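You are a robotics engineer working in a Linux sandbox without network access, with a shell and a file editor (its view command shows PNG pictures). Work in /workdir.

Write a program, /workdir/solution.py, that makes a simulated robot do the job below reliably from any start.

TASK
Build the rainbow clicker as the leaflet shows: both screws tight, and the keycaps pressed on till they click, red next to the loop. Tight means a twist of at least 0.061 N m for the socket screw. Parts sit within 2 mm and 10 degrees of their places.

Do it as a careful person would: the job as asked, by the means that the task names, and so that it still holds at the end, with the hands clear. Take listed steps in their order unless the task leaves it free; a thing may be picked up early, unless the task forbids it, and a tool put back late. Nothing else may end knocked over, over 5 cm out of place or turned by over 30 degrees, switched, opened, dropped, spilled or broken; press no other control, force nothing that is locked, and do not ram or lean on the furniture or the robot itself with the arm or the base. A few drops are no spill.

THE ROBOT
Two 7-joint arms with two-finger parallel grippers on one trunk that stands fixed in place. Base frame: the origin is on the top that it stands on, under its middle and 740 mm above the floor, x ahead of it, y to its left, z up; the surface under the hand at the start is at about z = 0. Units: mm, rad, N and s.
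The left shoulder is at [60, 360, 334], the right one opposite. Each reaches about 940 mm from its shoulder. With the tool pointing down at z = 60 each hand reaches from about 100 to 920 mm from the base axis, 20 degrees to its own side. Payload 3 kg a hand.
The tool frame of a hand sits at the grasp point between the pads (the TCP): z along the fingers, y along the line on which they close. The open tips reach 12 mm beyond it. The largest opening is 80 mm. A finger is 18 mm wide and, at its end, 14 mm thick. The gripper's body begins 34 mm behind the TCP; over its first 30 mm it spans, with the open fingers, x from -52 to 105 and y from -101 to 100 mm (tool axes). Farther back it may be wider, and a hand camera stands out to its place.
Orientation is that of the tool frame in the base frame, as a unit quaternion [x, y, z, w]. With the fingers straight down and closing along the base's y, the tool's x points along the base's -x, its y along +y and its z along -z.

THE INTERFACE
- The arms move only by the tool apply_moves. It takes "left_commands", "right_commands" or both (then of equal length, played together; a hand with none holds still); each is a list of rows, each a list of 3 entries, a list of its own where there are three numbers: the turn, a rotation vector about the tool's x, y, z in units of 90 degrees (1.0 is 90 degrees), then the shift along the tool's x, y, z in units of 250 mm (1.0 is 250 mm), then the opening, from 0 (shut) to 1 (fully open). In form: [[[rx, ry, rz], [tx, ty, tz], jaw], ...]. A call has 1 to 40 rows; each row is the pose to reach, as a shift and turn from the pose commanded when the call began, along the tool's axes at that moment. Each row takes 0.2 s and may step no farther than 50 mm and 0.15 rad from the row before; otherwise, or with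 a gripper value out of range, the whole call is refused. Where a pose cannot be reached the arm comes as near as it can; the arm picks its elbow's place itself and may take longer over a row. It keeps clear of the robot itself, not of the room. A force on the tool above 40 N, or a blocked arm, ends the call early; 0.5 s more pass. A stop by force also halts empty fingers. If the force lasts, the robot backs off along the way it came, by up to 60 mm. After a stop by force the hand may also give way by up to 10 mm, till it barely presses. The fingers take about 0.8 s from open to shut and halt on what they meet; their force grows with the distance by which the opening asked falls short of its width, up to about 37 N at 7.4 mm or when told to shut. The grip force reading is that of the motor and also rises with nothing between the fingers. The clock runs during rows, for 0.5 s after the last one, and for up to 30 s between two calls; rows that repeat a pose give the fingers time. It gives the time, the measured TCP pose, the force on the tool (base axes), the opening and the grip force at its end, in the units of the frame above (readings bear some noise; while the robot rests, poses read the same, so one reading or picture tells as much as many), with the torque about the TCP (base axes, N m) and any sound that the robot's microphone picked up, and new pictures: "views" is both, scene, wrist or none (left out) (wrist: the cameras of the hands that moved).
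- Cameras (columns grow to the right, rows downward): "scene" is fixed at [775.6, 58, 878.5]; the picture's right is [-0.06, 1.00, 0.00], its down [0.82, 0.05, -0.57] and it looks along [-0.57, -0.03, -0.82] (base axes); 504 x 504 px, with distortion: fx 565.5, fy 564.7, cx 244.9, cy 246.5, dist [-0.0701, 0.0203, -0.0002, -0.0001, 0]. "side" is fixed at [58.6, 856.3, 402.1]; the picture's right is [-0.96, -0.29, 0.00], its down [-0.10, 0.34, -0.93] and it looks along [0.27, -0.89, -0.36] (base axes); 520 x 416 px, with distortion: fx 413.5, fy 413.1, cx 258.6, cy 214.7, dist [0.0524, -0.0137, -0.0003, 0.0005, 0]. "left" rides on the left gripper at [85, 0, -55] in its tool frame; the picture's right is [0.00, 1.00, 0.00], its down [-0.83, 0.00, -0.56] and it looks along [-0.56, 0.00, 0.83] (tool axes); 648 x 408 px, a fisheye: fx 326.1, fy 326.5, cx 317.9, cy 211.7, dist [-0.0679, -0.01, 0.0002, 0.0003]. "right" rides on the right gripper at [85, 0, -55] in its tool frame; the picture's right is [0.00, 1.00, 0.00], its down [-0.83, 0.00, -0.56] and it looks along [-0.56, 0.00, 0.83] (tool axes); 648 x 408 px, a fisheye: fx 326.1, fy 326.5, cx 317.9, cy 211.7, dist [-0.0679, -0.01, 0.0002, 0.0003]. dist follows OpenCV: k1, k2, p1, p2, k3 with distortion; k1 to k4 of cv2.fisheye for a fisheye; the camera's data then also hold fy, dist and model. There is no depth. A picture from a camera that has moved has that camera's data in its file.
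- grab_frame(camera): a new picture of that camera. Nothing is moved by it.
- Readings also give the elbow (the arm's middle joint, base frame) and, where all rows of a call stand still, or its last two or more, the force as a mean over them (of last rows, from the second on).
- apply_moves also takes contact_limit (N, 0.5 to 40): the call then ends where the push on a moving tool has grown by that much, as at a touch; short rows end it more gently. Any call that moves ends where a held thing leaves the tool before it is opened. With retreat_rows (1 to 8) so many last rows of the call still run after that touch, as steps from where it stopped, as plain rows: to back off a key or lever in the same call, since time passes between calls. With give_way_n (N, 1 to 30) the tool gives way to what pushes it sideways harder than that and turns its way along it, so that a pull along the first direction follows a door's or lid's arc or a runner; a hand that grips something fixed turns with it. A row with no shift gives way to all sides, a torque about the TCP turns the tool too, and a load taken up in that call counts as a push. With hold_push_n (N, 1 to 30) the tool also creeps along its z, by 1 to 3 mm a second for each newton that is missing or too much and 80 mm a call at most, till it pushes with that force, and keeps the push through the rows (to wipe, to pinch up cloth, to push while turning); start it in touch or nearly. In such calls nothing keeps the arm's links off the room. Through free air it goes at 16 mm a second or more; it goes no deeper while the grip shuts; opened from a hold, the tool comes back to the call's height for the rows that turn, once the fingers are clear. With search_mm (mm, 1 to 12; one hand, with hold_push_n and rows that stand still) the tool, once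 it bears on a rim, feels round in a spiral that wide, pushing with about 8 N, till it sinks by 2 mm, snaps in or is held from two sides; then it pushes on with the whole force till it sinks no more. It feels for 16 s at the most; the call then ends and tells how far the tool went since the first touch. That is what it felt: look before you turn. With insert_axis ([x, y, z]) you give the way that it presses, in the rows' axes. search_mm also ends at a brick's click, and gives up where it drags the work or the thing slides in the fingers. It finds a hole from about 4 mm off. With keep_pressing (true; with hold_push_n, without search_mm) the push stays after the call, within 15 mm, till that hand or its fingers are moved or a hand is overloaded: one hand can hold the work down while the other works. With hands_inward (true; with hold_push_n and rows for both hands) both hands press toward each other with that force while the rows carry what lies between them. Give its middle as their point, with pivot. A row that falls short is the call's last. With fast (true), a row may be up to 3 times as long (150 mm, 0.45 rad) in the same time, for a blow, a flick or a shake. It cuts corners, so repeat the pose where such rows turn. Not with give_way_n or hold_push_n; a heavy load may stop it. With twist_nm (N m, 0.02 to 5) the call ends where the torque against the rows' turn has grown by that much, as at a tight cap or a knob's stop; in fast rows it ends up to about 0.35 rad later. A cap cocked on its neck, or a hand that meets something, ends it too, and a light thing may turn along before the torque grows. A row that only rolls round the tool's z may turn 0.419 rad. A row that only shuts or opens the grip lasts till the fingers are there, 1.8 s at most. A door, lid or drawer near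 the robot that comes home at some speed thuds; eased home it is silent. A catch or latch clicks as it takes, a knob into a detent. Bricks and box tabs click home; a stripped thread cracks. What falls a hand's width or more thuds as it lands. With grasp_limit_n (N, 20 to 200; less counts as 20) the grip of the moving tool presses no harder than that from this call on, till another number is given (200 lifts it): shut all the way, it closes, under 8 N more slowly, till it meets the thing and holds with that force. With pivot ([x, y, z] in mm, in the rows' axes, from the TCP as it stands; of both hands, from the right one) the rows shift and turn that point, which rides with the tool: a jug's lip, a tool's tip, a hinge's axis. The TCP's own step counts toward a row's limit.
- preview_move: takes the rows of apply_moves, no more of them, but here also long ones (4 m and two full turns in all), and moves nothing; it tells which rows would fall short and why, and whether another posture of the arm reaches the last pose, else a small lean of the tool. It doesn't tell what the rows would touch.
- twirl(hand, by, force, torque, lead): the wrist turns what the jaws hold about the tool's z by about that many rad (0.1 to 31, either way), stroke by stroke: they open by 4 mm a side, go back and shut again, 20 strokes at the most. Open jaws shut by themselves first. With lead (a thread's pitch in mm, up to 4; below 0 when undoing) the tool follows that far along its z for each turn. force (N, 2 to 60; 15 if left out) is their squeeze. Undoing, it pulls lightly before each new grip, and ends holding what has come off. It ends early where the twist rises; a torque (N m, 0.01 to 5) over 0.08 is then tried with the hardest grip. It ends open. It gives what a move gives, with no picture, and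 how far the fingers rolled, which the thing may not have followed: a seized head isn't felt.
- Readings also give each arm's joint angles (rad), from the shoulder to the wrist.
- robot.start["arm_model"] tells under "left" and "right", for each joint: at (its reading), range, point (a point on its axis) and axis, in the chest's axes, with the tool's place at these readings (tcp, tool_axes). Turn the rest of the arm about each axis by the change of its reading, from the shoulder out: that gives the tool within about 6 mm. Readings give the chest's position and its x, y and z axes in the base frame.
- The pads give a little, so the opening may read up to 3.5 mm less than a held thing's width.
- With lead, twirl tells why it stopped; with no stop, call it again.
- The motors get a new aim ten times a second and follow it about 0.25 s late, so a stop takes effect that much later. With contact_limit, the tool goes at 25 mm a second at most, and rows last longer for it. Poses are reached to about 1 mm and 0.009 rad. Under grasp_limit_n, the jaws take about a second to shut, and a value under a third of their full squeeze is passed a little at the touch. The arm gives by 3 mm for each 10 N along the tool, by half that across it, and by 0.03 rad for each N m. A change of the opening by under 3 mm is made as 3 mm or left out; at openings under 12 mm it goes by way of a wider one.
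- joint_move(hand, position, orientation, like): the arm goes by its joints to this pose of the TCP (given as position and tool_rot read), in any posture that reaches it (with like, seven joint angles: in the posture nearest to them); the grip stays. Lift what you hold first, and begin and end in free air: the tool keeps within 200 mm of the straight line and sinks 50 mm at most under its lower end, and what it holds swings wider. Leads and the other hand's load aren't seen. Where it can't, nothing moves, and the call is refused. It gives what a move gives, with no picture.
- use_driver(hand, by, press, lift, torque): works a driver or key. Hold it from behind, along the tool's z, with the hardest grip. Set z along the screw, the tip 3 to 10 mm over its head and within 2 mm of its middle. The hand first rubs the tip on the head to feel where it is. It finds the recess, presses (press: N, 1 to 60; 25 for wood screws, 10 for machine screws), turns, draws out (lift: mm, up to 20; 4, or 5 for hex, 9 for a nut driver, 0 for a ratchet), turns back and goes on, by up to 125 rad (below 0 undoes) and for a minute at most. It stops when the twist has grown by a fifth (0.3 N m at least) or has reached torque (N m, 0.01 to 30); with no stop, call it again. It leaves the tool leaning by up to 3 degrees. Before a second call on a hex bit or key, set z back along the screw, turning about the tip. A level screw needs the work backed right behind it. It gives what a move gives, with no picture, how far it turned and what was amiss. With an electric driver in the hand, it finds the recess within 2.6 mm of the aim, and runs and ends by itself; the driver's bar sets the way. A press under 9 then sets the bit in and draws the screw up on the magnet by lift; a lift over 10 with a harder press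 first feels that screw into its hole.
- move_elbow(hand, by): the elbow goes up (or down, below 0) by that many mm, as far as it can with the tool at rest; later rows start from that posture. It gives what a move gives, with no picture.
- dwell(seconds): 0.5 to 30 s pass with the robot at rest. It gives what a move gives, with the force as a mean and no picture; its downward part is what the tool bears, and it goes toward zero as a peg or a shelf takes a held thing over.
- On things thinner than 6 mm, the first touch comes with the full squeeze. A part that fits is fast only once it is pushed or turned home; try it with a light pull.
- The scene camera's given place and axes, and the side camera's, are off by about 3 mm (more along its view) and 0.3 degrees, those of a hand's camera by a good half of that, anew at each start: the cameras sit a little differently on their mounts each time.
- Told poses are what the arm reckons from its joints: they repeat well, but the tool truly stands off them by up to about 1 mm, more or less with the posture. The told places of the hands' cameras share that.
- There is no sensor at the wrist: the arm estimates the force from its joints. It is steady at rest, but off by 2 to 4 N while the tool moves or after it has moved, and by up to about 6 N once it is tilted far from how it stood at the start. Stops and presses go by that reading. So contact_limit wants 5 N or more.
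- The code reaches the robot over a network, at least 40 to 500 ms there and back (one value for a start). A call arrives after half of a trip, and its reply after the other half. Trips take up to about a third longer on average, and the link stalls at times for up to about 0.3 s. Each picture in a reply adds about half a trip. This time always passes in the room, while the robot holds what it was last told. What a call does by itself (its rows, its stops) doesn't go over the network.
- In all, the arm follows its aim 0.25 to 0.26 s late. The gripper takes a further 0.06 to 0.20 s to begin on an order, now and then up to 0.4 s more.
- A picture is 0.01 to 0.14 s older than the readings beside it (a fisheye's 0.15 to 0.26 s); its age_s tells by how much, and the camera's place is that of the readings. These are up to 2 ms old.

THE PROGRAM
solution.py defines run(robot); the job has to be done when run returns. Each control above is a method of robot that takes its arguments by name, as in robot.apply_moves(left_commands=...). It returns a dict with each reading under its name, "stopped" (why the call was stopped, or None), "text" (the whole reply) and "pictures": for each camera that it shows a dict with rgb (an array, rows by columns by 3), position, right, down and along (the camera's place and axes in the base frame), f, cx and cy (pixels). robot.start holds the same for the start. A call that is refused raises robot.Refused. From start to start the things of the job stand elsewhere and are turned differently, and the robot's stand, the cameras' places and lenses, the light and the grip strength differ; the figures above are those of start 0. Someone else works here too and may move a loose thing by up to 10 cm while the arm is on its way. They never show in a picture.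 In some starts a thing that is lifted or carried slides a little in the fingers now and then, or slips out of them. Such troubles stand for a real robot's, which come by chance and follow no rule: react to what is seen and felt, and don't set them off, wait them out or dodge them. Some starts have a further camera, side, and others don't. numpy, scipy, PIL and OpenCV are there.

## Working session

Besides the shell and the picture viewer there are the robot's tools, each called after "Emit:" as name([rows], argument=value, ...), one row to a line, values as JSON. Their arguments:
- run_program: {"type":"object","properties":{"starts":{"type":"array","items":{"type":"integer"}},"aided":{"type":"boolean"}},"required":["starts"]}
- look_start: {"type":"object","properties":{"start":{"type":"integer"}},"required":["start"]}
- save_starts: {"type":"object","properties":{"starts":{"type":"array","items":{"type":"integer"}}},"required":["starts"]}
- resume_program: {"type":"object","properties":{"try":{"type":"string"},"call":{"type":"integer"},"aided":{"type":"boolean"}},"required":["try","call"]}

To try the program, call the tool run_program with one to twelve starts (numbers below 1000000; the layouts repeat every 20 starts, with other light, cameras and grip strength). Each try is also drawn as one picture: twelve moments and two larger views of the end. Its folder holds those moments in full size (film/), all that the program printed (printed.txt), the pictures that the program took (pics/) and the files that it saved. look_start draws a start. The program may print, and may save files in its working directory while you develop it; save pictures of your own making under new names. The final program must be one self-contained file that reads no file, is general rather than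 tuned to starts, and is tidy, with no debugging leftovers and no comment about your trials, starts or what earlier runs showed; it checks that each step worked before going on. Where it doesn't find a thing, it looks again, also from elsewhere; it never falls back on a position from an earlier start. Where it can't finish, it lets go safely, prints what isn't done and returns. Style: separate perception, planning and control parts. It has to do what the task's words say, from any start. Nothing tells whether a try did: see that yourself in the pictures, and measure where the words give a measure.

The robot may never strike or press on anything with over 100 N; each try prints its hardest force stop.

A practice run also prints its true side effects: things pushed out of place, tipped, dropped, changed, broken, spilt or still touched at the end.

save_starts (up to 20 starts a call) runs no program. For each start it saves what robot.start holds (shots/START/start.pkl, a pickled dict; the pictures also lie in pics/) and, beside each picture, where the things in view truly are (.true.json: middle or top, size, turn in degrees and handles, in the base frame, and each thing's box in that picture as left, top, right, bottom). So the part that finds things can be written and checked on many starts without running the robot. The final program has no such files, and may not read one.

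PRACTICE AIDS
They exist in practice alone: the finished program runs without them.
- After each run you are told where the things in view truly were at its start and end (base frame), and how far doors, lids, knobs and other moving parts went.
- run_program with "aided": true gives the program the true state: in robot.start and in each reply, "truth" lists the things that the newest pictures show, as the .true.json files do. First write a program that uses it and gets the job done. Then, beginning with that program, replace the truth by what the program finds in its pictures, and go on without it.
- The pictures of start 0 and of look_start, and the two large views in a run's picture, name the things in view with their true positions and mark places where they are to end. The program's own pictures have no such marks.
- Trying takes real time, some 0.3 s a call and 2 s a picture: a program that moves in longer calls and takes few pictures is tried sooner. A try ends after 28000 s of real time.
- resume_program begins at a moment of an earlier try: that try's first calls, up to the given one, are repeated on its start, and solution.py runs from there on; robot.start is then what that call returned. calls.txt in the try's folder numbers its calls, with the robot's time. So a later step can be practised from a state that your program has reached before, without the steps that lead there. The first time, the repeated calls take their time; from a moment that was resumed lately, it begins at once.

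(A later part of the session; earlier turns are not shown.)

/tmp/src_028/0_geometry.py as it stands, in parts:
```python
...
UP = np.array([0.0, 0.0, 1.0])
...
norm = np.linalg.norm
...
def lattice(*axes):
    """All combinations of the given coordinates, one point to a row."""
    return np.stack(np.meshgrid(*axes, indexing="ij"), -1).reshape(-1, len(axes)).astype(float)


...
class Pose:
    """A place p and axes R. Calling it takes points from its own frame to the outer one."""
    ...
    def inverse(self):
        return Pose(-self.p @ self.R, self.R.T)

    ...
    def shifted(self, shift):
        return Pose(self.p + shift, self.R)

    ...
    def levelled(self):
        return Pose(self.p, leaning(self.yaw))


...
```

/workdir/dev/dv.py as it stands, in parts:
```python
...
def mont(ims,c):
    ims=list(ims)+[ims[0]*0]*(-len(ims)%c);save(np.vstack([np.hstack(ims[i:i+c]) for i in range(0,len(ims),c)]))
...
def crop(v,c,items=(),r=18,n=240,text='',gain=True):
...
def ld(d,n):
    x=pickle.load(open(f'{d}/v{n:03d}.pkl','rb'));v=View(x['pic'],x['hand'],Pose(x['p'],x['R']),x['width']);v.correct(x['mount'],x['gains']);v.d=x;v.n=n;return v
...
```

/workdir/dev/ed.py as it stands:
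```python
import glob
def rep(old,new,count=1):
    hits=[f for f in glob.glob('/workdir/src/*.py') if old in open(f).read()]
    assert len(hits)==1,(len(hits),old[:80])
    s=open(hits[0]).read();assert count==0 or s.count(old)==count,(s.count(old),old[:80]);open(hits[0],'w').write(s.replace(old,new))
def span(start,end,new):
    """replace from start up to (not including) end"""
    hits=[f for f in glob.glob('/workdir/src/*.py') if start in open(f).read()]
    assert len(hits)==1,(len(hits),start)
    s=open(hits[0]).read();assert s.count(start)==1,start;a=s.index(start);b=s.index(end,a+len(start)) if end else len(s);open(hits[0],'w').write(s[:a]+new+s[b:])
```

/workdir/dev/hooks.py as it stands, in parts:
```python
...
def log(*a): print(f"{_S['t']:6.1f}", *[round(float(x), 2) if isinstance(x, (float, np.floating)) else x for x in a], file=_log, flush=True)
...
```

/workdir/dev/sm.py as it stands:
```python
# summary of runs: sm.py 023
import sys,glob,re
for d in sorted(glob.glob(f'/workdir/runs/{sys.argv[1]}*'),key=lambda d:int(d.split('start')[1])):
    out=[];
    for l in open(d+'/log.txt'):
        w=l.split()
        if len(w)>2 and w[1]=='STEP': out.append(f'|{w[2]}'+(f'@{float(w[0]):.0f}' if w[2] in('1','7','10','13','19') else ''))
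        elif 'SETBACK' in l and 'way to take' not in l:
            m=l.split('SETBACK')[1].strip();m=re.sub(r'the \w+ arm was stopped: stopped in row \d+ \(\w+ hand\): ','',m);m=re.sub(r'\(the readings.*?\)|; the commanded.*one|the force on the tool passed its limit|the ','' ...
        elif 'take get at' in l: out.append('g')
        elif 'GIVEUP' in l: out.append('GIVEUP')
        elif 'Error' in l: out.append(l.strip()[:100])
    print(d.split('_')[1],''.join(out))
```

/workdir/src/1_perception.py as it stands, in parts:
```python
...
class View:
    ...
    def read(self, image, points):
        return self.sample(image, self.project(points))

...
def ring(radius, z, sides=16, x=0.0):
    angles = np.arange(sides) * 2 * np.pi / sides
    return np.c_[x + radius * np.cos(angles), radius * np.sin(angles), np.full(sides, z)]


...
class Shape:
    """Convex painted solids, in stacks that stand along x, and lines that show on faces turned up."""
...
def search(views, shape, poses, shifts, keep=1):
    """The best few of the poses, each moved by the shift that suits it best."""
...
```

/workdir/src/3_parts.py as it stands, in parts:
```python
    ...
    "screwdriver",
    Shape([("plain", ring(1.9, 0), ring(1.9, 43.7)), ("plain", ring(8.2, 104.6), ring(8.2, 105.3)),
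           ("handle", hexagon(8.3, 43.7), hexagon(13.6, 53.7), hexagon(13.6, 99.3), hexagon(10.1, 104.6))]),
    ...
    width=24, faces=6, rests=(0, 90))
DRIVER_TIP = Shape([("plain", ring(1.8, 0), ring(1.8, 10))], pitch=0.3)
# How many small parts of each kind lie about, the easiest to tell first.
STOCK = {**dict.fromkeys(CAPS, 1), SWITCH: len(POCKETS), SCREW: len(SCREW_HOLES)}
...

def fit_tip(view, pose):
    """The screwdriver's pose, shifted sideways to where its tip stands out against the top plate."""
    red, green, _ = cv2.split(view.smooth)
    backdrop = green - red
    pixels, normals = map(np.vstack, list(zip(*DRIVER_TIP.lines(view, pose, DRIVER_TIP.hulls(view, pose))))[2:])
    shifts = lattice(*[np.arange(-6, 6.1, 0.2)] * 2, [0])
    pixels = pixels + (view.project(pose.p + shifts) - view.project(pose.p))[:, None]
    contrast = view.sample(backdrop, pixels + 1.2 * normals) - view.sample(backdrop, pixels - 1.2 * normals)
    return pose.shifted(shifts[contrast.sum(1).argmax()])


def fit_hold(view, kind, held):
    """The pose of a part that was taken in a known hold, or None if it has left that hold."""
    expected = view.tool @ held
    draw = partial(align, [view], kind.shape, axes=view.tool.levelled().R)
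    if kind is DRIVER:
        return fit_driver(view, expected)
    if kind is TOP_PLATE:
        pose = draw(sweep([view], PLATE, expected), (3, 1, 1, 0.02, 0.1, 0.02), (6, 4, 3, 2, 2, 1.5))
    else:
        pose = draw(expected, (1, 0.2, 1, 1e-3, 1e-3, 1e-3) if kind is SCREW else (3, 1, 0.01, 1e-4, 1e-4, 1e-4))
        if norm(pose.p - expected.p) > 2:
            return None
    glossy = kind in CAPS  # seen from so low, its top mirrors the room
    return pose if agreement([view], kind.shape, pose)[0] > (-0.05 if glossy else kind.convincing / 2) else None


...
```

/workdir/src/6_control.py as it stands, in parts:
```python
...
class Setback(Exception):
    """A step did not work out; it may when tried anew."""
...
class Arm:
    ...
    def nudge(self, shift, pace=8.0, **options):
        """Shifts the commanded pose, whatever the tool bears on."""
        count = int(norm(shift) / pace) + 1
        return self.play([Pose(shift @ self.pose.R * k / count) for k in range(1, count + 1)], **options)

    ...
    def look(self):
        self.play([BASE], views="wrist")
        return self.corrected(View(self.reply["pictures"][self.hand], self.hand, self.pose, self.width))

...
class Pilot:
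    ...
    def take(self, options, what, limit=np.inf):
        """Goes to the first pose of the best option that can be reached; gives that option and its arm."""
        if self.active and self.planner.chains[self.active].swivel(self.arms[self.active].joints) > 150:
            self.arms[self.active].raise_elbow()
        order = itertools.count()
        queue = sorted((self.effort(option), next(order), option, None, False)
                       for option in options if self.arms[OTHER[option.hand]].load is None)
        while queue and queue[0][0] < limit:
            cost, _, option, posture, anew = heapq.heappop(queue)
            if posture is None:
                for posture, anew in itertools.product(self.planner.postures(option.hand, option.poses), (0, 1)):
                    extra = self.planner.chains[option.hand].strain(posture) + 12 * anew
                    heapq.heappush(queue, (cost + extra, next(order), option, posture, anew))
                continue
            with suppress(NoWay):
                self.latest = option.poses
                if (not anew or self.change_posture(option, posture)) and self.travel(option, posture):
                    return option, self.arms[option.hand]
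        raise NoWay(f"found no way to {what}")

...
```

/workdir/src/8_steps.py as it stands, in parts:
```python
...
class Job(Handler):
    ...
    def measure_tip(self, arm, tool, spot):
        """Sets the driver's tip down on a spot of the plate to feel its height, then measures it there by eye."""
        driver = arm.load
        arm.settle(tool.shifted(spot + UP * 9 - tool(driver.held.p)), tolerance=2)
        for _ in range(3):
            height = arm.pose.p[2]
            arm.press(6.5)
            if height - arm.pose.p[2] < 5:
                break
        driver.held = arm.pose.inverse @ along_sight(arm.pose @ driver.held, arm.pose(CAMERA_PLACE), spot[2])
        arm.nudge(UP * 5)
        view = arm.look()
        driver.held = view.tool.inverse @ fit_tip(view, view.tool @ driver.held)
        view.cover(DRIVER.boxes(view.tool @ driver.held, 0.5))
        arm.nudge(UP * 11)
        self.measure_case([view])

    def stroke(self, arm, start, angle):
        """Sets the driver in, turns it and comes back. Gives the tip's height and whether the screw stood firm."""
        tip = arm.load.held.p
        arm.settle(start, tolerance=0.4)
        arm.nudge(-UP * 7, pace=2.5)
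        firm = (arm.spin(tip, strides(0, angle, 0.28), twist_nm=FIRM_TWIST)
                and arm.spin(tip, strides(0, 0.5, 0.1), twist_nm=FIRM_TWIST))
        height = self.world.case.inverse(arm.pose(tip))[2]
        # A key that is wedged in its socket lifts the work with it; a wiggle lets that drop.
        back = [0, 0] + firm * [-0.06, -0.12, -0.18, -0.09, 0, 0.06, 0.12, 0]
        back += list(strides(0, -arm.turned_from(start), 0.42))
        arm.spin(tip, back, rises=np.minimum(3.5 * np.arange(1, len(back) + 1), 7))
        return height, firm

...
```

Emit:
run_program(starts=[13,15,0,1,2,4,6,7,8,10,12,18], aided=true)

```text
start 13: the program ran to its end; ended at 1482 s after 1183 calls; force stops 1, the hardest at 47 N; side effects: clicker switch4 is still touched; picture: runs/030_start13/film.png
truly, at the start (base frame, mm): key switch middle [254.0, 100.0, 4.0], turned -122.0 degrees; key switch middle [283.0, 136.0, 4.0], turned 168.0 degrees; key switch middle [68.0, -97.0, 4.0], turned 9.0 degrees; key switch middle [389.0, -191.0, 12.0], turned -88.0 degrees; key switch middle [422.0, -253.0, 12.0], turned -126.0 degrees; key switch middle [104.0, 112.0, 4.0], turned 23.0 degrees; top plate middle [334.0, -187.0, 15.0], turned -89.0 degrees; keycap middle [310.0, -387.0, 9.0], turned -79.0 degrees; keycap middle [177.0, -413.0, 6.0], turned -103.0 degrees; keycap middle [310.0, -342.0, 9.0], turned -86.0 degrees; keycap middle [221.0, -332.0, 9.0], turned -23.0 degrees; keycap middle [311.0, -432.0, 9.0], turned -72.0 degrees; keycap middle [270.0, -387.0, 9.0], turned 110.0 degrees; socket screw middle [450.0, -6.0, -2.0], turned -40.0 degrees; socket screw middle [410.0, -94.0, 6.0], turned -110.0 degrees; clicker leaflet middle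 [583.0, -150.0, 128.0], turned -93.0 degrees
truly, at the end (base frame, mm): key switch middle [243.0, -122.0, 23.0], turned -89.0 degrees; key switch middle [283.0, 136.0, 4.0], turned 168.0 degrees; key switch middle [68.0, -97.0, 4.0], turned 9.0 degrees; key switch middle [313.0, 120.0, 310.0], turned 0.0 degrees; key switch middle [422.0, -253.0, 12.0], turned -126.0 degrees; key switch middle [104.0, 112.0, 4.0], turned 23.0 degrees; top plate middle [334.0, -187.0, 15.0], turned -89.0 degrees; keycap middle [310.0, -387.0, 9.0], turned -79.0 degrees; keycap middle [177.0, -413.0, 6.0], turned -103.0 degrees; keycap middle [310.0, -342.0, 9.0], turned -86.0 degrees; keycap middle [221.0, -332.0, 9.0], turned -23.0 degrees; keycap middle [311.0, -432.0, 9.0], turned -72.0 degrees; keycap middle [270.0, -387.0, 9.0], turned 110.0 degrees; socket screw middle [450.0, -6.0, -2.0], turned -40.0 degrees; socket screw middle [410.0, -94.0, 6.0], turned -110.0 degrees; yellow t-shirt middle [428.0, 251.0, 28.0], its own corners (two of the hem, then the upper outer ends) [[435.0, 186.0, -4.0], [430.0, 234.0, -4.0], [527.0, 286.0, -4.0], [356.0, 197.0, -4.0]], the middle of its top edge [440.0, 330.0, -3.0], 19% lying open
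GIVEUP 2
GIVEUP 3
GIVEUP 4
CRASH SystemExit()

start 15: the program ran to its end; ended at 2312 s after 1470 calls; force stops 0; side effects: none; picture: runs/030_start15/film.png
truly, at the start (base frame, mm): key switch middle [291.0, 308.0, 8.0], turned 35.0 degrees; key switch middle [222.0, 155.0, 16.0], turned -122.0 degrees; key switch middle [129.0, 213.0, 8.0], turned -174.0 degrees; key switch middle [319.0, 224.0, 16.0], turned 130.0 degrees; key switch middle [431.0, 43.0, 16.0], turned -82.0 degrees; key switch middle [233.0, 212.0, 16.0], turned -67.0 degrees; top plate middle [352.0, 1.0, 19.0], turned -91.0 degrees; keycap middle [325.0, -199.0, 13.0], turned -81.0 degrees; keycap middle [233.0, -242.0, 13.0], turned 176.0 degrees; keycap middle [325.0, -154.0, 13.0], turned -88.0 degrees; keycap middle [255.0, -128.0, 13.0], turned 179.0 degrees; keycap middle [383.0, -285.0, 5.0], turned 90.0 degrees; keycap middle [206.0, -202.0, 13.0], turned 71.0 degrees; socket screw middle [377.0, 190.0, 10.0], turned -64.0 degrees; socket screw middle [462.0, 136.0, 2.0], turned 63.0 degrees; hex screwdriver middle [394.0, -235.0, 59.0], turned -91.0 degrees
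truly, at the end (base frame, mm): key switch middle [261.0, -37.0, 27.0], turned 89.0 degrees; key switch middle [261.0, 41.0, 27.0], turned 179.0 degrees; key switch middle [260.0, -63.0, 27.0], turned 179.0 degrees; key switch middle [262.0, 67.0, 27.0], turned 179.0 degrees; key switch middle [261.0, 15.0, 27.0], turned -1.0 degrees; key switch middle [261.0, -11.0, 27.0], turned -1.0 degrees; top plate middle [261.0, 2.0, 27.0], turned -91.0 degrees; keycap middle [262.0, 67.0, 40.0], turned -91.0 degrees; keycap middle [261.0, 41.0, 40.0], turned 89.0 degrees; keycap middle [261.0, 15.0, 40.0], turned 179.0 degrees; keycap middle [261.0, -11.0, 40.0], turned 179.0 degrees; keycap middle [261.0, -37.0, 40.0], turned -1.0 degrees; keycap middle [260.0, -63.0, 40.0], turned 89.0 degrees; socket screw middle [262.0, 96.0, 27.0], turned -98.0 degrees; socket screw middle [260.0, -92.0, 27.0], turned 125.0 degrees; folded yellow t-shirt middle [464.0, -442.0, 38.0], turned -89.0 degrees
The clicker is built.

start 0: the program ran to its end; ended at 2403 s after 1617 calls; force stops 3, the hardest at 40 N; side effects: none; picture: runs/030_start0/film.png
truly, at the start (base frame, mm): key switch middle [167.0, 190.0, 7.0], turned 40.0 degrees; key switch middle [200.0, 234.0, 17.0], turned 102.0 degrees; key switch middle [284.0, 280.0, 17.0], turned -49.0 degrees; key switch middle [480.0, 0.0, 9.0], turned -30.0 degrees; key switch middle [438.0, 57.0, 17.0], turned -90.0 degrees; key switch middle [205.0, 395.0, 9.0], turned 9.0 degrees; top plate middle [362.0, 36.0, 20.0], turned -85.0 degrees; keycap middle [354.0, -165.0, 14.0], turned -75.0 degrees; keycap middle [164.0, -239.0, 6.0], turned 135.0 degrees; keycap middle [382.0, -122.0, 14.0],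 turned 134.0 degrees; keycap middle [310.0, -105.0, 14.0], turned 29.0 degrees; keycap middle [358.0, -210.0, 14.0], turned -68.0 degrees; keycap middle [224.0, -198.0, 12.0], turned -34.0 degrees; socket screw middle [378.0, 210.0, 11.0], turned -95.0 degrees; socket screw middle [403.0, 140.0, 11.0], turned -94.0 degrees; hex screwdriver middle [427.0, -194.0, 60.0], turned -85.0 degrees
truly, at the end (base frame, mm): key switch middle [277.0, -10.0, 28.0], turned -175.0 degrees; key switch middle [274.0, 16.0, 28.0], turned 4.0 degrees; key switch middle [268.0, 94.0, 28.0], turned -175.0 degrees; key switch middle [272.0, 42.0, 28.0], turned -85.0 degrees; key switch middle [270.0, 68.0, 28.0], turned -175.0 degrees; key switch middle [279.0, -36.0, 28.0], turned -85.0 degrees; top plate middle [273.0, 29.0, 28.0], turned -85.0 degrees; keycap middle [268.0, 94.0, 41.0], turned -85.0 degrees; keycap middle [270.0, 68.0, 41.0], turned 96.0 degrees; keycap middle [272.0, 42.0, 41.0], turned -85.0 degrees; keycap middle [274.0, 16.0, 41.0], turned 4.0 degrees; keycap middle [277.0, -10.0, 41.0], turned 5.0 degrees; keycap middle [279.0, -36.0, 41.0], turned -85.0 degrees; socket screw middle [281.0, -65.0, 27.0], turned -176.0 degrees; socket screw middle [265.0, 123.0, 27.0], turned -94.0 degrees; yellow t-shirt middle [422.0, 480.0, 33.0], its own corners (two of the hem, then the upper outer ends) [[434.0, 415.0, 1.0], [425.0, 463.0, 1.0], [518.0, 522.0, 1.0], [354.0, 420.0, 1.0]], the middle of its top edge [428.0, 559.0, 1.0], 19% lying open
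The clicker is built.

start 1: the program ran to its end; ended at 2867 s after 1813 calls; force stops 0; side effects: none; picture: runs/030_start1/film.png
truly, at the start (base frame, mm): key switch middle [174.0, 74.0, 4.0], turned -131.0 degrees; key switch middle [125.0, 240.0, 4.0], turned -46.0 degrees; key switch middle [285.0, 281.0, 1.0], turned -85.0 degrees; key switch middle [405.0, -86.0, 12.0], turned -108.0 degrees; key switch middle [312.0, 118.0, 12.0], turned -81.0 degrees; key switch middle [240.0, 215.0, 12.0], turned 101.0 degrees; top plate middle [338.0, -17.0, 15.0], turned -93.0 degrees; keycap middle [302.0, -215.0, 9.0], turned -83.0 degrees; keycap middle [155.0, -286.0, 1.0], turned 3.0 degrees; keycap middle [305.0, -170.0, 9.0], turned -90.0 degrees; keycap middle [76.0, -53.0, 1.0], turned -117.0 degrees; keycap middle [300.0, -260.0, 9.0], turned -76.0 degrees; keycap middle [257.0, -236.0, 9.0], turned 173.0 degrees; socket screw middle [402.0, 126.0, 6.0], turned -102.0 degrees; socket screw middle [380.0, 95.0, 6.0], turned -68.0 degrees; clicker leaflet middle [581.0, 72.0, 127.0], turned -98.0 degrees
truly, at the end (base frame, mm): key switch middle [248.0, -28.0, 23.0], turned 87.0 degrees; key switch middle [246.0, -54.0, 23.0], turned -93.0 degrees; key switch middle [245.0, -80.0, 23.0], turned -3.0 degrees; key switch middle [252.0, 50.0, 23.0], turned 177.0 degrees; key switch middle [250.0, 24.0, 23.0], turned -93.0 degrees; key switch middle [249.0, -2.0, 23.0], turned 177.0 degrees; top plate middle [249.0, -15.0, 23.0], turned -93.0 degrees; keycap middle [252.0, 50.0, 36.0], turned -93.0 degrees; keycap middle [250.0, 24.0, 36.0], turned 177.0 degrees; keycap middle [249.0, -2.0, 36.0], turned 177.0 degrees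; keycap middle [248.0, -28.0, 36.0], turned -93.0 degrees; keycap middle [246.0, -54.0, 36.0], turned -3.0 degrees; keycap middle [245.0, -80.0, 36.0], turned -93.0 degrees; socket screw middle [243.0, -109.0, 23.0], turned 118.0 degrees; socket screw middle [253.0, 78.0, 27.0], turned 6.0 degrees; folded yellow t-shirt middle [431.0, -464.0, 34.0], turned -92.0 degrees
GIVEUP 10
The clicker is built.

start 2: the program ran to its end; ended at 1403 s after 938 calls; force stops 0; side effects: clicker driver is still touched; picture: runs/030_start2/film.png
truly, at the start (base frame, mm): key switch middle [175.0, 190.0, 7.0], turned -114.0 degrees; key switch middle [304.0, 190.0, 7.0], turned 92.0 degrees; key switch middle [191.0, 51.0, 15.0], turned -11.0 degrees; key switch middle [388.0, 66.0, 15.0], turned -24.0 degrees; key switch middle [383.0, -74.0, 15.0], turned 68.0 degrees; key switch middle [49.0, 98.0, 7.0], turned 150.0 degrees; top plate middle [342.0, -128.0, 17.0], turned -85.0 degrees; keycap middle [362.0, -315.0, 12.0], turned -133.0 degrees; keycap middle [196.0, -377.0, 4.0], turned -39.0 degrees; keycap middle [346.0, -275.0, 12.0], turned -158.0 degrees; keycap middle [275.0, -289.0, 12.0], turned -103.0 degrees; keycap middle [356.0, -404.0, 9.0], turned 6.0 degrees; keycap middle [214.0, -314.0, 12.0], turned -115.0 degrees; socket screw middle [439.0, 76.0, 0.0], turned 56.0 degrees; socket screw middle [410.0, 27.0, 8.0], turned -146.0 degrees; hex screwdriver middle [406.0, -359.0, 58.0], turned -85.0 degrees
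truly, at the end (base frame, mm): key switch middle [257.0, -200.0, 26.0], turned -176.0 degrees; key switch middle [255.0, -174.0, 26.0], turned -86.0 degrees; key switch middle [253.0, -148.0, 26.0], turned 4.0 degrees; key switch middle [248.0, -70.0, 26.0], turned -86.0 degrees; key switch middle [250.0, -96.0, 26.0], turned 4.0 degrees; key switch middle [252.0, -122.0, 26.0], turned -176.0 degrees; top plate middle [252.0, -135.0, 25.0], turned -86.0 degrees; keycap middle [364.0, -311.0, 12.0], turned -141.0 degrees; keycap middle [196.0, -377.0, 4.0], turned -39.0 degrees; keycap middle [346.0, -274.0, 12.0], turned -158.0 degrees; keycap middle [275.0, -289.0, 12.0], turned -103.0 degrees; keycap middle [356.0, -404.0, 9.0], turned 4.0 degrees; keycap middle [215.0, -314.0, 12.0], turned -115.0 degrees; socket screw middle [260.0, -229.0, 30.0], turned 60.0 degrees; socket screw middle [246.0, -41.0, 25.0], turned -30.0 degrees; hex screwdriver middle [436.0, -397.0, 428.0], turned -61.0 degrees
GIVEUP 11
GIVEUP 12
GIVEUP 13
CRASH SystemExit()

start 4: the program ran to its end; ended at 2328 s after 2417 calls; force stops 0; side effects: none; picture: runs/030_start4/film.png
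truly, at the start (base frame, mm): key switch middle [240.0, 237.0, 1.0], turned 133.0 degrees; key switch middle [193.0, 62.0, 1.0], turned 33.0 degrees; key switch middle [349.0, 229.0, 1.0], turned -126.0 degrees; key switch middle [428.0, -57.0, 9.0], turned 13.0 degrees; key switch middle [455.0, 152.0, 9.0], turned -108.0 degrees; key switch middle [240.0, 312.0, 1.0], turned 173.0 degrees; top plate middle [350.0, -62.0, 11.0], turned -96.0 degrees; keycap middle [305.0, -258.0, 6.0], turned -86.0 degrees; keycap middle [93.0, -168.0, -2.0], turned -97.0 degrees; keycap middle [310.0, -213.0, 6.0], turned -93.0 degrees; keycap middle [255.0, -208.0, 6.0], turned -114.0 degrees; keycap middle [304.0, -336.0, 3.0], turned 168.0 degrees; keycap middle [211.0, -255.0, 6.0], turned 148.0 degrees; socket screw middle [422.0, 142.0, 3.0], turned -160.0 degrees; socket screw middle [436.0, 27.0, 3.0], turned -94.0 degrees; hex screwdriver middle [371.0, -300.0, 52.0], turned -96.0 degrees
truly, at the end (base frame, mm): key switch middle [265.0, 11.0, 20.0], turned 85.0 degrees; key switch middle [263.0, -15.0, 20.0], turned -5.0 degrees; key switch middle [258.0, -67.0, 20.0], turned 85.0 degrees; key switch middle [260.0, -41.0, 20.0], turned 85.0 degrees; key switch middle [256.0, -93.0, 20.0], turned -5.0 degrees; key switch middle [253.0, -119.0, 20.0], turned 85.0 degrees; top plate middle [259.0, -53.0, 20.0], turned -95.0 degrees; keycap middle [265.0, 11.0, 32.0], turned -96.0 degrees; keycap middle [263.0, -15.0, 32.0], turned -95.0 degrees; keycap middle [260.0, -41.0, 32.0], turned 174.0 degrees; keycap middle [258.0, -67.0, 32.0], turned 174.0 degrees; keycap middle [256.0, -93.0, 32.0], turned 174.0 degrees; keycap middle [253.0, -119.0, 32.0], turned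 175.0 degrees; socket screw middle [297.0, -148.0, 3.0], turned 103.0 degrees; socket screw middle [268.0, 40.0, 19.0], turned -90.0 degrees; folded yellow t-shirt middle [421.0, -513.0, 30.0], turned -95.0 degrees
GIVEUP 11
The clicker is built.

start 6: the program ran to its end; ended at 1039 s after 483 calls; force stops 0; side effects: clicker switch3 is still touched; picture: runs/030_start6/film.png
truly, at the start (base frame, mm): key switch middle [178.0, 142.0, 16.0], turned 112.0 degrees; key switch middle [73.0, 182.0, 8.0], turned -125.0 degrees; key switch middle [278.0, 334.0, 8.0], turned 46.0 degrees; key switch middle [369.0, -47.0, 16.0], turned 149.0 degrees; key switch middle [381.0, -139.0, 8.0], turned 124.0 degrees; key switch middle [264.0, 263.0, 8.0], turned -68.0 degrees; top plate middle [287.0, -25.0, 19.0], turned -97.0 degrees; keycap middle [240.0, -221.0, 13.0], turned -87.0 degrees; keycap middle [141.0, -257.0, 13.0], turned 52.0 degrees; keycap middle [245.0, -176.0, 13.0], turned -94.0 degrees; keycap middle [89.0, -155.0, 5.0], turned -74.0 degrees; keycap middle [234.0, -266.0, 13.0], turned -80.0 degrees; keycap middle [185.0, -215.0, 13.0], turned -108.0 degrees; socket screw middle [341.0, 152.0, 10.0], turned -76.0 degrees; socket screw middle [356.0, 77.0, 10.0], turned -52.0 degrees; clicker leaflet middle [554.0, 14.0, 131.0], turned -95.0 degrees
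truly, at the end (base frame, mm): key switch middle [206.0, 49.0, 27.0], turned 174.0 degrees; key switch middle [193.0, -54.0, 27.0], turned 83.0 degrees; key switch middle [280.0, 335.0, 37.0], turned 31.0 degrees; key switch middle [200.0, -2.0, 27.0], turned 174.0 degrees; key switch middle [197.0, -28.0, 27.0], turned 173.0 degrees; key switch middle [203.0, 23.0, 27.0], turned -7.0 degrees; top plate middle [287.0, -25.0, 19.0], turned -97.0 degrees; keycap middle [240.0, -221.0, 13.0], turned -87.0 degrees; keycap middle [141.0, -257.0, 13.0], turned 52.0 degrees; keycap middle [245.0, -176.0, 13.0], turned -94.0 degrees; keycap middle [89.0, -155.0, 5.0], turned -74.0 degrees; keycap middle [234.0, -266.0, 13.0], turned -80.0 degrees; keycap middle [185.0, -215.0, 13.0], turned -108.0 degrees; socket screw middle [341.0, 152.0, 10.0], turned -76.0 degrees; socket screw middle [356.0, 77.0, 10.0], turned -52.0 degrees; yellow t-shirt middle [436.0, 397.0, 32.0], its own corners (two of the hem, then the upper outer ends) [[434.0, 332.0, 0.0], [435.0, 380.0, 0.0], [538.0, 420.0, 0.0], [357.0, 352.0, 0.0]], the middle of its top edge [458.0, 474.0, 0.0], 19% lying open
GIVEUP 6
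GIVEUP 7
GIVEUP 8
CRASH SystemExit()

start 7: the program ran to its end; ended at 2450 s after 1606 calls; force stops 0; side effects: none; picture: runs/030_start7/film.png
truly, at the start (base frame, mm): key switch middle [241.0, 243.0, 17.0], turned -72.0 degrees; key switch middle [288.0, 385.0, 9.0], turned 133.0 degrees; key switch middle [179.0, 222.0, 6.0], turned -111.0 degrees; key switch middle [461.0, 65.0, 6.0], turned -15.0 degrees; key switch middle [455.0, 25.0, 6.0], turned 46.0 degrees; key switch middle [248.0, 374.0, 9.0], turned -175.0 degrees; top plate middle [339.0, 28.0, 19.0], turned -94.0 degrees; keycap middle [290.0, -170.0, 14.0], turned -85.0 degrees; keycap middle [239.0, -241.0, 11.0], turned -9.0 degrees; keycap middle [303.0, -125.0, 14.0], turned -91.0 degrees; keycap middle [180.0, -144.0, 14.0], turned 52.0 degrees; keycap middle [284.0, -245.0, 12.0], turned -49.0 degrees; keycap middle [244.0, -166.0, 14.0], turned -105.0 degrees; socket screw middle [415.0, 251.0, 11.0], turned -149.0 degrees; socket screw middle [349.0, 209.0, 11.0], turned -92.0 degrees; hex screwdriver middle [366.0, -210.0, 60.0], turned -94.0 degrees
truly, at the end (base frame, mm): key switch middle [255.0, 100.0, 28.0], turned -5.0 degrees; key switch middle [251.0, 48.0, 28.0], turned -5.0 degrees; key switch middle [253.0, 74.0, 28.0], turned -5.0 degrees; key switch middle [247.0, -4.0, 28.0], turned 175.0 degrees; key switch middle [245.0, -30.0, 28.0], turned 85.0 degrees; key switch middle [249.0, 22.0, 28.0], turned -95.0 degrees; top plate middle [250.0, 36.0, 28.0], turned -95.0 degrees; keycap middle [290.0, -170.0, 14.0], turned -85.0 degrees; keycap middle [239.0, -242.0, 11.0], turned -4.0 degrees; keycap middle [303.0, -125.0, 14.0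], turned -91.0 degrees; keycap middle [180.0, -144.0, 14.0], turned 52.0 degrees; keycap middle [284.0, -246.0, 11.0], turned -49.0 degrees; keycap middle [244.0, -166.0, 14.0], turned -105.0 degrees; socket screw middle [243.0, -59.0, 32.0], turned 135.0 degrees; socket screw middle [258.0, 129.0, 32.0], turned -32.0 degrees; hex screwdriver middle [435.0, -269.0, 11.0], turned -125.0 degrees
GIVEUP 10
GIVEUP 11
GIVEUP 12
CRASH SystemExit()

start 8: the program ran to its end; ended at 2999 s after 1669 calls; force stops 0; side effects: none; picture: runs/030_start8/film.png
truly, at the start (base frame, mm): key switch middle [233.0, 154.0, 15.0], turned -14.0 degrees; key switch middle [234.0, 373.0, 7.0], turned 122.0 degrees; key switch middle [254.0, 261.0, 15.0], turned 86.0 degrees; key switch middle [442.0, -34.0, 15.0], turned -94.0 degrees; key switch middle [423.0, 106.0, 15.0], turned 152.0 degrees; key switch middle [271.0, 213.0, 15.0], turned 87.0 degrees; top plate middle [360.0, 49.0, 18.0], turned -93.0 degrees; keycap middle [325.0, -129.0, 12.0], turned 141.0 degrees; keycap middle [189.0, -209.0, 9.0], turned -94.0 degrees; keycap middle [341.0, -91.0, 12.0], turned 87.0 degrees; keycap middle [253.0, -79.0, 12.0], turned -23.0 degrees; keycap middle [342.0, -208.0, 12.0], turned -36.0 degrees; keycap middle [194.0, -125.0, 10.0], turned 168.0 degrees; socket screw middle [530.0, 253.0, 1.0], turned 73.0 degrees; socket screw middle [483.0, 228.0, 1.0], turned -120.0 degrees; hex screwdriver middle [392.0, -189.0, 58.0], turned -93.0 degrees
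truly, at the end (base frame, mm): key switch middle [271.0, 68.0, 26.0], turned -94.0 degrees; key switch middle [268.0, 16.0, 26.0], turned -4.0 degrees; key switch middle [274.0, 120.0, 26.0], turned 176.0 degrees; key switch middle [270.0, 42.0, 26.0], turned -4.0 degrees; key switch middle [266.0, -10.0, 26.0], turned 176.0 degrees; key switch middle [273.0, 94.0, 26.0], turned 176.0 degrees; top plate middle [270.0, 55.0, 26.0], turned -94.0 degrees; keycap middle [274.0, 120.0, 39.0], turned -94.0 degrees; keycap middle [273.0, 94.0, 39.0], turned -4.0 degrees; keycap middle [271.0, 68.0, 39.0], turned -4.0 degrees; keycap middle [270.0, 42.0, 39.0], turned -3.0 degrees; keycap middle [268.0, 16.0, 39.0], turned 176.0 degrees; keycap middle [266.0, -10.0, 39.0], turned -93.0 degrees; socket screw middle [265.0, -39.0, 25.0], turned 171.0 degrees; socket screw middle [276.0, 149.0, 25.0], turned -111.0 degrees; yellow t-shirt middle [483.0, 479.0, 31.0], its own corners (two of the hem, then the upper outer ends) [[486.0, 414.0, -1.0], [484.0, 462.0, -1.0], [585.0, 507.0, -1.0], [408.0, 429.0, -1.0]], the middle of its top edge [501.0, 557.0, -1.0], 19% lying open
The clicker is built.

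start 10: the program ran to its end; ended at 2401 s after 1391 calls; force stops 0; side effects: clicker driver is still touched; picture: runs/030_start10/film.png
truly, at the start (base frame, mm): key switch middle [166.0, 164.0, 4.0], turned 50.0 degrees; key switch middle [169.0, 309.0, 1.0], turned -73.0 degrees; key switch middle [196.0, 362.0, 1.0], turned -121.0 degrees; key switch middle [438.0, 31.0, 1.0], turned 154.0 degrees; key switch middle [433.0, 114.0, 1.0], turned 127.0 degrees; key switch middle [149.0, 259.0, -3.0], turned -135.0 degrees; top plate middle [336.0, 38.0, 11.0], turned -86.0 degrees; keycap middle [324.0, -164.0, 6.0], turned -76.0 degrees; keycap middle [248.0, -230.0, 6.0], turned -76.0 degrees; keycap middle [321.0, -119.0, 6.0], turned -83.0 degrees; keycap middle [222.0, -152.0, 6.0], turned -74.0 degrees; keycap middle [336.0, -238.0, 4.0], turned -160.0 degrees; keycap middle [132.0, -121.0, -2.0], turned -162.0 degrees; socket screw middle [327.0, 257.0, 2.0], turned 167.0 degrees; socket screw middle [423.0, 177.0, -2.0], turned 10.0 degrees; hex screwdriver middle [397.0, -194.0, 52.0], turned -86.0 degrees
truly, at the end (base frame, mm): key switch middle [242.0, 97.0, 20.0], turned 3.0 degrees; key switch middle [157.0, 339.0, 1.0], turned -64.0 degrees; key switch middle [243.0, 71.0, 20.0], turned -176.0 degrees; key switch middle [246.0, 20.0, 20.0], turned 4.0 degrees; key switch middle [245.0, 45.0, 20.0], turned 94.0 degrees; key switch middle [248.0, -6.0, 20.0], turned -86.0 degrees; top plate middle [246.0, 33.0, 20.0], turned -87.0 degrees; keycap middle [324.0, -163.0, 6.0], turned -76.0 degrees; keycap middle [248.0, -230.0, 6.0], turned -76.0 degrees; keycap middle [321.0, -118.0, 6.0], turned -83.0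 degrees; keycap middle [222.0, -152.0, 6.0], turned -74.0 degrees; keycap middle [336.0, -239.0, 3.0], turned -163.0 degrees; keycap middle [132.0, -121.0, -2.0], turned -162.0 degrees; socket screw middle [242.0, 128.0, 24.0], turned -87.0 degrees; socket screw middle [252.0, -62.0, 24.0], turned 17.0 degrees; hex screwdriver middle [404.0, -197.0, 112.0], turned -86.0 degrees
GIVEUP 6
GIVEUP 10
GIVEUP 11
CRASH SystemExit()

start 12: the program ran to its end; ended at 1769 s after 1755 calls; force stops 1, the hardest at 40 N; side effects: none; picture: runs/030_start12/film.png
truly, at the start (base frame, mm): key switch middle [240.0, 358.0, 16.0], turned -2.0 degrees; key switch middle [182.0, 366.0, 16.0], turned -105.0 degrees; key switch middle [150.0, 413.0, 16.0], turned 152.0 degrees; key switch middle [405.0, 286.0, 8.0], turned 9.0 degrees; key switch middle [318.0, 16.0, 16.0], turned 34.0 degrees; key switch middle [254.0, 458.0, 8.0], turned -143.0 degrees; top plate middle [300.0, 151.0, 18.0], turned -88.0 degrees; keycap middle [282.0, -50.0, 13.0], turned -78.0 degrees; keycap middle [212.0, -110.0, 13.0], turned 163.0 degrees; keycap middle [280.0, -5.0, 13.0], turned -85.0 degrees; keycap middle [157.0, -30.0, 13.0], turned -6.0 degrees; keycap middle [292.0, -104.0, 13.0], turned -22.0 degrees; keycap middle [141.0, -113.0, 5.0], turned 33.0 degrees; socket screw middle [405.0, 337.0, 2.0], turned 148.0 degrees; socket screw middle [353.0, 243.0, 10.0], turned -41.0 degrees; hex screwdriver middle [353.0, -83.0, 59.0], turned -88.0 degrees
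truly, at the end (base frame, mm): key switch middle [210.0, 161.0, 27.0], turned -88.0 degrees; key switch middle [209.0, 187.0, 27.0], turned -88.0 degrees; key switch middle [150.0, 413.0, 16.0], turned 152.0 degrees; key switch middle [211.0, 109.0, 27.0], turned 92.0 degrees; key switch middle [208.0, 213.0, 27.0], turned 2.0 degrees; key switch middle [211.0, 135.0, 27.0], turned -89.0 degrees; top plate middle [210.0, 148.0, 27.0], turned -88.0 degrees; keycap middle [282.0, -50.0, 13.0], turned -78.0 degrees; keycap middle [212.0, -110.0, 13.0], turned 163.0 degrees; keycap middle [280.0, -5.0, 13.0], turned -85.0 degrees; keycap middle [157.0, -30.0, 13.0], turned -6.0 degrees; keycap middle [292.0, -103.0, 13.0], turned -22.0 degrees; keycap middle [141.0, -113.0, 5.0], turned 33.0 degrees; socket screw middle [405.0, 337.0, 2.0], turned 148.0 degrees; socket screw middle [206.0, 260.0, 18.0], turned -34.0 degrees; hex screwdriver middle [353.0, -83.0, 59.0], turned -88.0 degrees
GIVEUP 6
GIVEUP 9
GIVEUP 10
CRASH SystemExit()

start 18: the program ran to its end; ended at 3114 s after 2306 calls; force stops 0; side effects: none; picture: runs/030_start18/film.png
truly, at the start (base frame, mm): key switch middle [245.0, 196.0, 2.0], turned -68.0 degrees; key switch middle [-5.0, 74.0, 2.0], turned -16.0 degrees; key switch middle [124.0, 54.0, 10.0], turned -67.0 degrees; key switch middle [342.0, 13.0, 10.0], turned 62.0 degrees; key switch middle [371.0, -189.0, 10.0], turned 135.0 degrees; key switch middle [91.0, 219.0, 2.0], turned 56.0 degrees; top plate middle [290.0, -109.0, 13.0], turned -83.0 degrees; keycap middle [288.0, -310.0, 7.0], turned -73.0 degrees; keycap middle [180.0, -358.0, 7.0], turned -57.0 degrees; keycap middle [283.0, -266.0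, 7.0], turned -80.0 degrees; keycap middle [153.0, -288.0, 5.0], turned -83.0 degrees; keycap middle [293.0, -355.0, 7.0], turned -66.0 degrees; keycap middle [234.0, -317.0, 7.0], turned -94.0 degrees; socket screw middle [350.0, 95.0, 4.0], turned -59.0 degrees; socket screw middle [276.0, 47.0, 4.0], turned -163.0 degrees; clicker leaflet middle [522.0, -121.0, 126.0], turned -87.0 degrees
truly, at the end (base frame, mm): key switch middle [197.0, -80.0, 21.0], turned -173.0 degrees; key switch middle [209.0, -184.0, 21.0], turned -83.0 degrees; key switch middle [200.0, -106.0, 21.0], turned 7.0 degrees; key switch middle [194.0, -55.0, 21.0], turned 97.0 degrees; key switch middle [206.0, -158.0, 21.0], turned -173.0 degrees; key switch middle [203.0, -132.0, 21.0], turned -173.0 degrees; top plate middle [202.0, -119.0, 21.0], turned -83.0 degrees; keycap middle [194.0, -55.0, 34.0], turned 97.0 degrees; keycap middle [197.0, -80.0, 34.0], turned -173.0 degrees; keycap middle [200.0, -106.0, 34.0], turned 7.0 degrees; keycap middle [139.0, -298.0, -1.0], turned -92.0 degrees; keycap middle [206.0, -158.0, 34.0], turned -83.0 degrees; keycap middle [209.0, -184.0, 34.0], turned 97.0 degrees; socket screw middle [212.0, -213.0, 21.0], turned -106.0 degrees; socket screw middle [190.0, -26.0, 23.0], turned -74.0 degrees; folded yellow t-shirt middle [456.0, -534.0, 32.0], turned -82.0 degrees
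GIVEUP 10
GIVEUP 16
The clicker is built.
```

```bash
cd /workdir && python dev/sm.py 030 | sed 's/found no way/NW/g; s/+++++*/+*/g; s/if _S.*TimeoutError//' | cut -c1-640
```

```text
start0 |0|1@110[NW to bring switch to its place v20]|2|3|4[NW to bring switch to its place v38]|5g|6g|7@727|8g|9g|10@949[screw does not turn v90]|11[screw does not turn v94]+|12|13@1742|14[NW to bring orange keycap to its place v113]|15|16|17[blue keycap does not click v132]+|18g|19@2391
start1 |0|1@109|2|3|4[NW to bring switch to its place v35]|5g[held thing left tool v43][arm was blocked (arm near robot's body) v49]gg[NW to bring switch to its place v62]|6gg|7@897|8g|9g|10@1130[screw does not turn v113]+[held thing left tool v115]g+GIVEUP|11g[screwdriver does not go in v134]++|12|13@2416|14g[right arm fell short v153]|15|16g|17|18|19@2857
start2 |0|1@120|2|3[NW to park v29]|4[NW to bring switch to its place v35][missed switch v38]|5g[held thing left tool v51]g|6[NW to bring switch to its place v64]+[held thing left tool v71]|7@781|8g|9g|10@1043|11[held thing left tool v107][neither hand can bring screwdriver to its place v107]+*GIVEUP|12g[NW to reach holder v112][NW to lay screwdriver down v112]+*GIVEUP+*|13@1364[NW to reach holder v112][NW to lay screwdriver down v112]+*GIVEUP
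start4 |0|1@102|2|3|4|5|6[NW to bring switch to its place v45]|7@469|8|9g|10@661|11[screw does not turn v83]+[screwdriver does not go in v86]g[NW to reach holder v92][NW to lay screwdriver down v92]+*GIVEUP|12g[screwdriver does not go in v96]|13@1618[NW to bring red keycap to its place v102]g|14|15[NW to bring yellow keycap to its place v118]|16|17g|18|19@2320
start6 |0|1@92|2|3|4|5|6g[NW to lay switch down v45]+*GIVEUP+++|7@601[NW to lay switch down v45]+*GIVEUP+++|8[NW to lay switch down v45]+*GIVEUP
start7 |0|1@91|2gggg|3[NW to bring switch to its place v43]|4g[NW to bring switch to its place v54]|5ggggg[cannot get switch to lie well v74]gggg|6gg|7@1221|8|9g|10@1412[screw does not turn v130]+[NW to get at screwdriver v139]+*[cannot get at screwdriver v139]+*GIVEUP|11[NW to get at screwdriver v151]+*[cannot get at screwdriver v151]+*GIVEUP|12[NW to get at screwdriver v165]+*[cannot get at screwdriver v165]+*GIVEUP
start8 |0|1@126|2|3|4[switch is no longer where it was v35][held thing left tool v40]g[left arm was stopped: stopped (left hand): held thing left tool v46]|5[NW to bring switch to its place v56]|6[NW to park v77]gg[held thing left tool v94]|7@1205|8g[case is not where it was v117]|9g[NW to bring screw to its place v127]g|10@1667[screw does not turn v145]+|11|12|13@2449g|14g|15|16|17g|18g|19@2991
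start10 |0|1@114gg|2g[held thing left tool v35]gg[NW to park v45]|3g|4g|5g[held thing left tool v67]g|6g[missed switch v80][NW to get at switch v84]+*[cannot get at switch v84]+*GIVEUP|7@994|8|9g|10@1252[screw does not turn v128]+[held thing left tool v131]GIVEUP|11[screw does not turn v237]+GIVEUP
start12 |0|1@133g|2g|3|4[arm was blocked (arm near robot's body) v38]g|5[NW to get at switch v48]+*[cannot get at switch v48]+*|6[NW to park v59][NW to get at switch v63]+*[cannot get at switch v63]+*GIVEUP|7@766|8g|9g[ at 40 N  v96][NW to park v96][right arm cannot get out of way v96]+*GIVEUP|10@1063[NW to park v96][right arm cannot get out of way v96]+*GIVEUP
start13 |0|1@136|2[NW to bring switch to its place v25]+*GIVEUP|3[NW to bring switch to its place v46]+*GIVEUP|4[NW to bring switch to its place v67]+*GIVEUP
start15 |0|1@110[NW to bring switch to its place v20]|2|3|4|5[NW to bring switch to its place v43]|6[NW to bring switch to its place v51]|7@768|8g|9g|10@1041[screw does not turn v90]|11[screw does not turn v94]|12g|13@1910|14|15|16|17g[NW to lay blue keycap down v146]|18|19@2307
start18 |0|1@130|2|3|4g|5[NW to bring switch to its place v43]|6[NW to park v50]g|7@845|8|9g|10@1076[NW to bring screwdriver to its place v114][NW to reach holder v114]g[held thing left tool v121][screw does not turn v178]GIVEUP|11|12|13@2000[NW to bring red keycap to its place v190]|14g|15|16g[missed green keycap v213][NW to get at green keycap v215]+*[cannot get at green keycap v215]+*GIVEUP|17g|18g|19@3101
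```

```bash
cd /workdir && cat > dev/sp.py <<'E'
# strokes: sp.py run starts
import sys,re
for s in sys.argv[2:]:
    out=''
    for l in open(f'/workdir/runs/{sys.argv[1]}_start{s}/log.txt'):
        n=[float(x) for x in re.findall(r'-?\d+\.?\d*',l)]
        if ' tip ' in l: out+=f'\n{s} t{n[0]:.0f} tip {n[4]:.1f},{n[5]:.1f},{n[6]:.1f}:'
        elif ' spin ' in l: out+=f' {n[7]:.1f}'+'!'*('STOP' in l)
        elif 'does not turn' in l and 'SETB' in l: out+=' FAIL'
    print(out[1:])
E
python dev/sp.py 030 0 15 4 8 7 10 | cut -c1-150; cat > /tmp/t9.py <<'E'
exec(open('/workdir/dev/dv.py').read())
ims=[]
for a in sys.argv[2:]:
    s,n=a.split(':');v=ld(f'/workdir/runs/{sys.argv[1]}_start{s}',int(n));h=Pose(*v.d['held'][1:]);e=v.tool@h;t=fit_tip(v,e)
    ims.append(crop(v,t.p,[(DRIVER_TIP,t)],r=14,n=200,text=a))
mont(ims,6)
E
python /tmp/t9.py 030 0:90 0:94 15:90 15:94 4:83 7:130
```

```text
0 t1003 tip -8.2,0.5,85.5: 10.7 9.3 7.1 6.9 7.3 7.1 7.1 7.1 7.3 FAIL
0 t1137 tip -0.0,0.0,85.5: 13.1 12.6 12.0 11.5 11.2 10.4 10.2 9.6 8.9 9.0! 9.4! 9.1! 9.2!
0 t1290 tip -8.2,0.1,84.8: 10.3 8.5 7.4 7.2 7.6 7.5 7.3 7.6 FAIL
0 t1413 tip -8.9,0.2,84.8: 10.6 8.7 7.8 7.5 7.4 7.5 7.6 7.5 FAIL
0 t1575 tip 1.0,0.0,84.5: 13.5 12.9 12.4 11.9 11.4 10.8 10.2 9.8 9.2 9.3! 9.3! 9.0! 9.1!
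15 t1098 tip -5.0,7.3,84.6: 11.0 9.0 7.4! 7.5 7.3 7.2 7.2 7.1 7.3! 7.3 FAIL
15 t1216 tip -2.4,-0.5,85.0: 13.6 12.9 12.2 12.8 12.1 10.4 9.8 9.2 8.8 8.8! 9.2! 9.2! 9.6!
15 t1376 tip -12.7,0.3,83.5: 11.3 9.1 7.7 7.6 7.6 7.4 7.4 7.4 7.3 7.3 7.5 7.5 7.4 7.4 7.2 7.3 FAIL
15 t1550 tip -4.7,0.8,83.9: 13.7 13.0 12.3 12.0 11.4 10.8 10.1 9.6 9.3 11.8 9.0! 9.1! 8.8! 8.8!
4 t704 tip 2.0,-0.9,84.1: 14.1 13.5 13.2 12.9 12.3 12.0 11.7 10.9 10.4 13.6 13.5 9.9! 10.1! 9.6! 9.7!
4 t928 tip -5.5,1.5,85.1: 11.3 9.4 7.8 7.5 7.4! 7.6 7.4 7.4 7.3 7.5 FAIL
4 t1040 tip -11.2,0.1,85.2: 10.6 8.7 7.5 7.3 7.5 7.2 7.4 7.5 FAIL
8 t1715 tip -3.8,0.7,85.1: 16.5! 16.6 15.4 14.9 14.6 14.3 13.7 13.8 FAIL
8 t1837 tip -9.6,-0.2,84.0: 10.6 8.4 7.5 7.3 7.4 7.5 7.5 7.3 FAIL
8 t2093 tip -16.5,-1.1,81.5: 11.3 10.6 10.0 9.3 8.7! 8.7! 8.8! 8.8!
8 t2206 tip -17.0,-0.7,80.9: 15.2 14.3 13.5 11.4 10.7 10.3 9.5 9.0 8.2 8.3! 8.2! 8.3! 8.3!
7 t1450 tip -5.9,-0.8,85.4: 10.5 9.2 7.8 7.5 7.5 7.4 7.5 7.5 7.7 FAIL
7 t1558 tip -8.4,-1.0,85.3: 11.3 9.0 7.5 7.7 7.5 7.7 7.7 7.7 FAIL
10 t1300 tip -0.1,-0.1,84.7: 10.9 9.7 8.2 7.5 7.7 7.7 7.7 7.4 7.5 FAIL
10 t1426 tip 0.7,-0.3,84.7: 11.1! 11.0 9.4 7.3 7.3 7.5 7.3 7.4! 7.4! 7.4 7.5 FAIL
10 t2186 tip -5.4,-0.7,85.2: 10.6 8.9 7.6 7.5 7.4 7.5 7.4 7.4 FAIL
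10 t2290 tip -8.0,0.2,84.8: 10.5 8.0 7.5 7.7 7.6! 7.6 7.5 7.4 7.3 FAIL
```

View /workdir/pics/a.png

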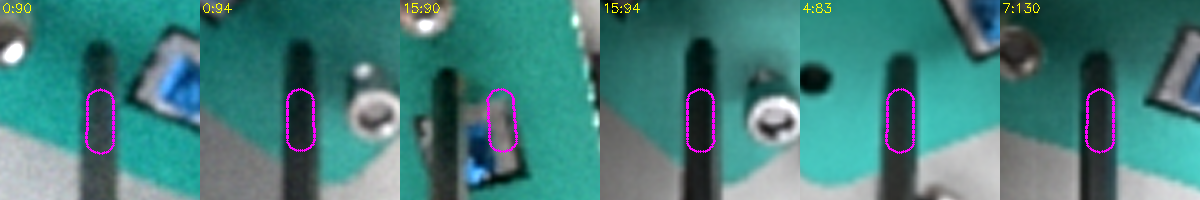

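```bash
cd /workdir && python - <<'E'
import sys;sys.path.insert(0,'dev')
from ed import *
rep('Shape([("plain", ring(1.9, 0), ring(1.9, 43.7)),','Shape([("plain", ring(1.9, 0), ring(2.2, 43.7)),')
rep('DRIVER_TIP = Shape([("plain", ring(1.8, 0), ring(1.8, 10))], pitch=0.3)\n','')
span('def fit_tip(view, pose):','def fit_hold(','''def fit_tip(view, pose):
    """The screwdriver's pose, shifted to where its key stands out against the top plate: across it, then along it."""
    red, green, _ = cv2.split(view.smooth)
    along, across, _ = view.tool.levelled().R.T
    steps = np.arange(-14, 14.01, 0.1)
    scans = view.read(view.smooth, pose(lattice([0], [0], np.arange(0, 18.0)))[:, None] + np.outer(steps, across))
    edges = np.sqrt(norm(np.gradient(scans, axis=1), axis=2)).mean(0)
    pairs = np.max([np.roll(edges, half) * np.roll(edges, -half) for half in range(18, 24)], 0)
    pose = pose.shifted(across * steps[(pairs * (np.abs(steps) < 3.5)).argmax()])
    scan = view.read(green - red, pose.p + np.outer([-0.6, 0, 0.6], across)[:, None] + np.outer(steps, along)).mean(0)
    rises = scan[10:] - np.maximum.accumulate(scan)[:-10]
    return pose.shifted(along * (steps[rises.argmax() + 5] - 1.7))


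''')
rep('''        arm.nudge(UP * 5)
        view = arm.look()''','''        arm.nudge(UP * 3.5)
        view = arm.look()''')
rep('arm.nudge(UP * 11)','arm.nudge(UP * 13)')
rep('''        arm.nudge(-UP * 7, pace=2.5)
''','''        arm.nudge(-UP * 7, pace=2.5)
        if start.p[2] - arm.pose.p[2] > 6.6:
            raise Setback("the key misses the screw")
''')
E
cat > /tmp/t9.py <<'E'
exec(open('/workdir/dev/dv.py').read())
import re
ims=[]
for d in sorted(glob.glob(f'/workdir/runs/{sys.argv[1]}_*')):
    L=open(d+'/log.txt').read().split('\n')
    for i,l in enumerate(L):
        if '  tip ' in l:
            n=int(re.search(r'v(\d+)',L[i-1])[1]);v=ld(d,n);e=v.tool@Pose(*v.d['held'][1:]);t=fit_tip(v,e);h=v.tool.inverse(t.p)
            ims.append(crop(v,t.p,[(Shape([("plain", ring(1.8, 0), ring(2.1, 10))],pitch=1),t)],r=9,n=125,text=f"{d.split('start')[1]}:{n} {h[0]:.1f},{h[1]:.1f}"))
mont(ims,10)
E
python /tmp/t9.py 030
```

```text
(no output)
```

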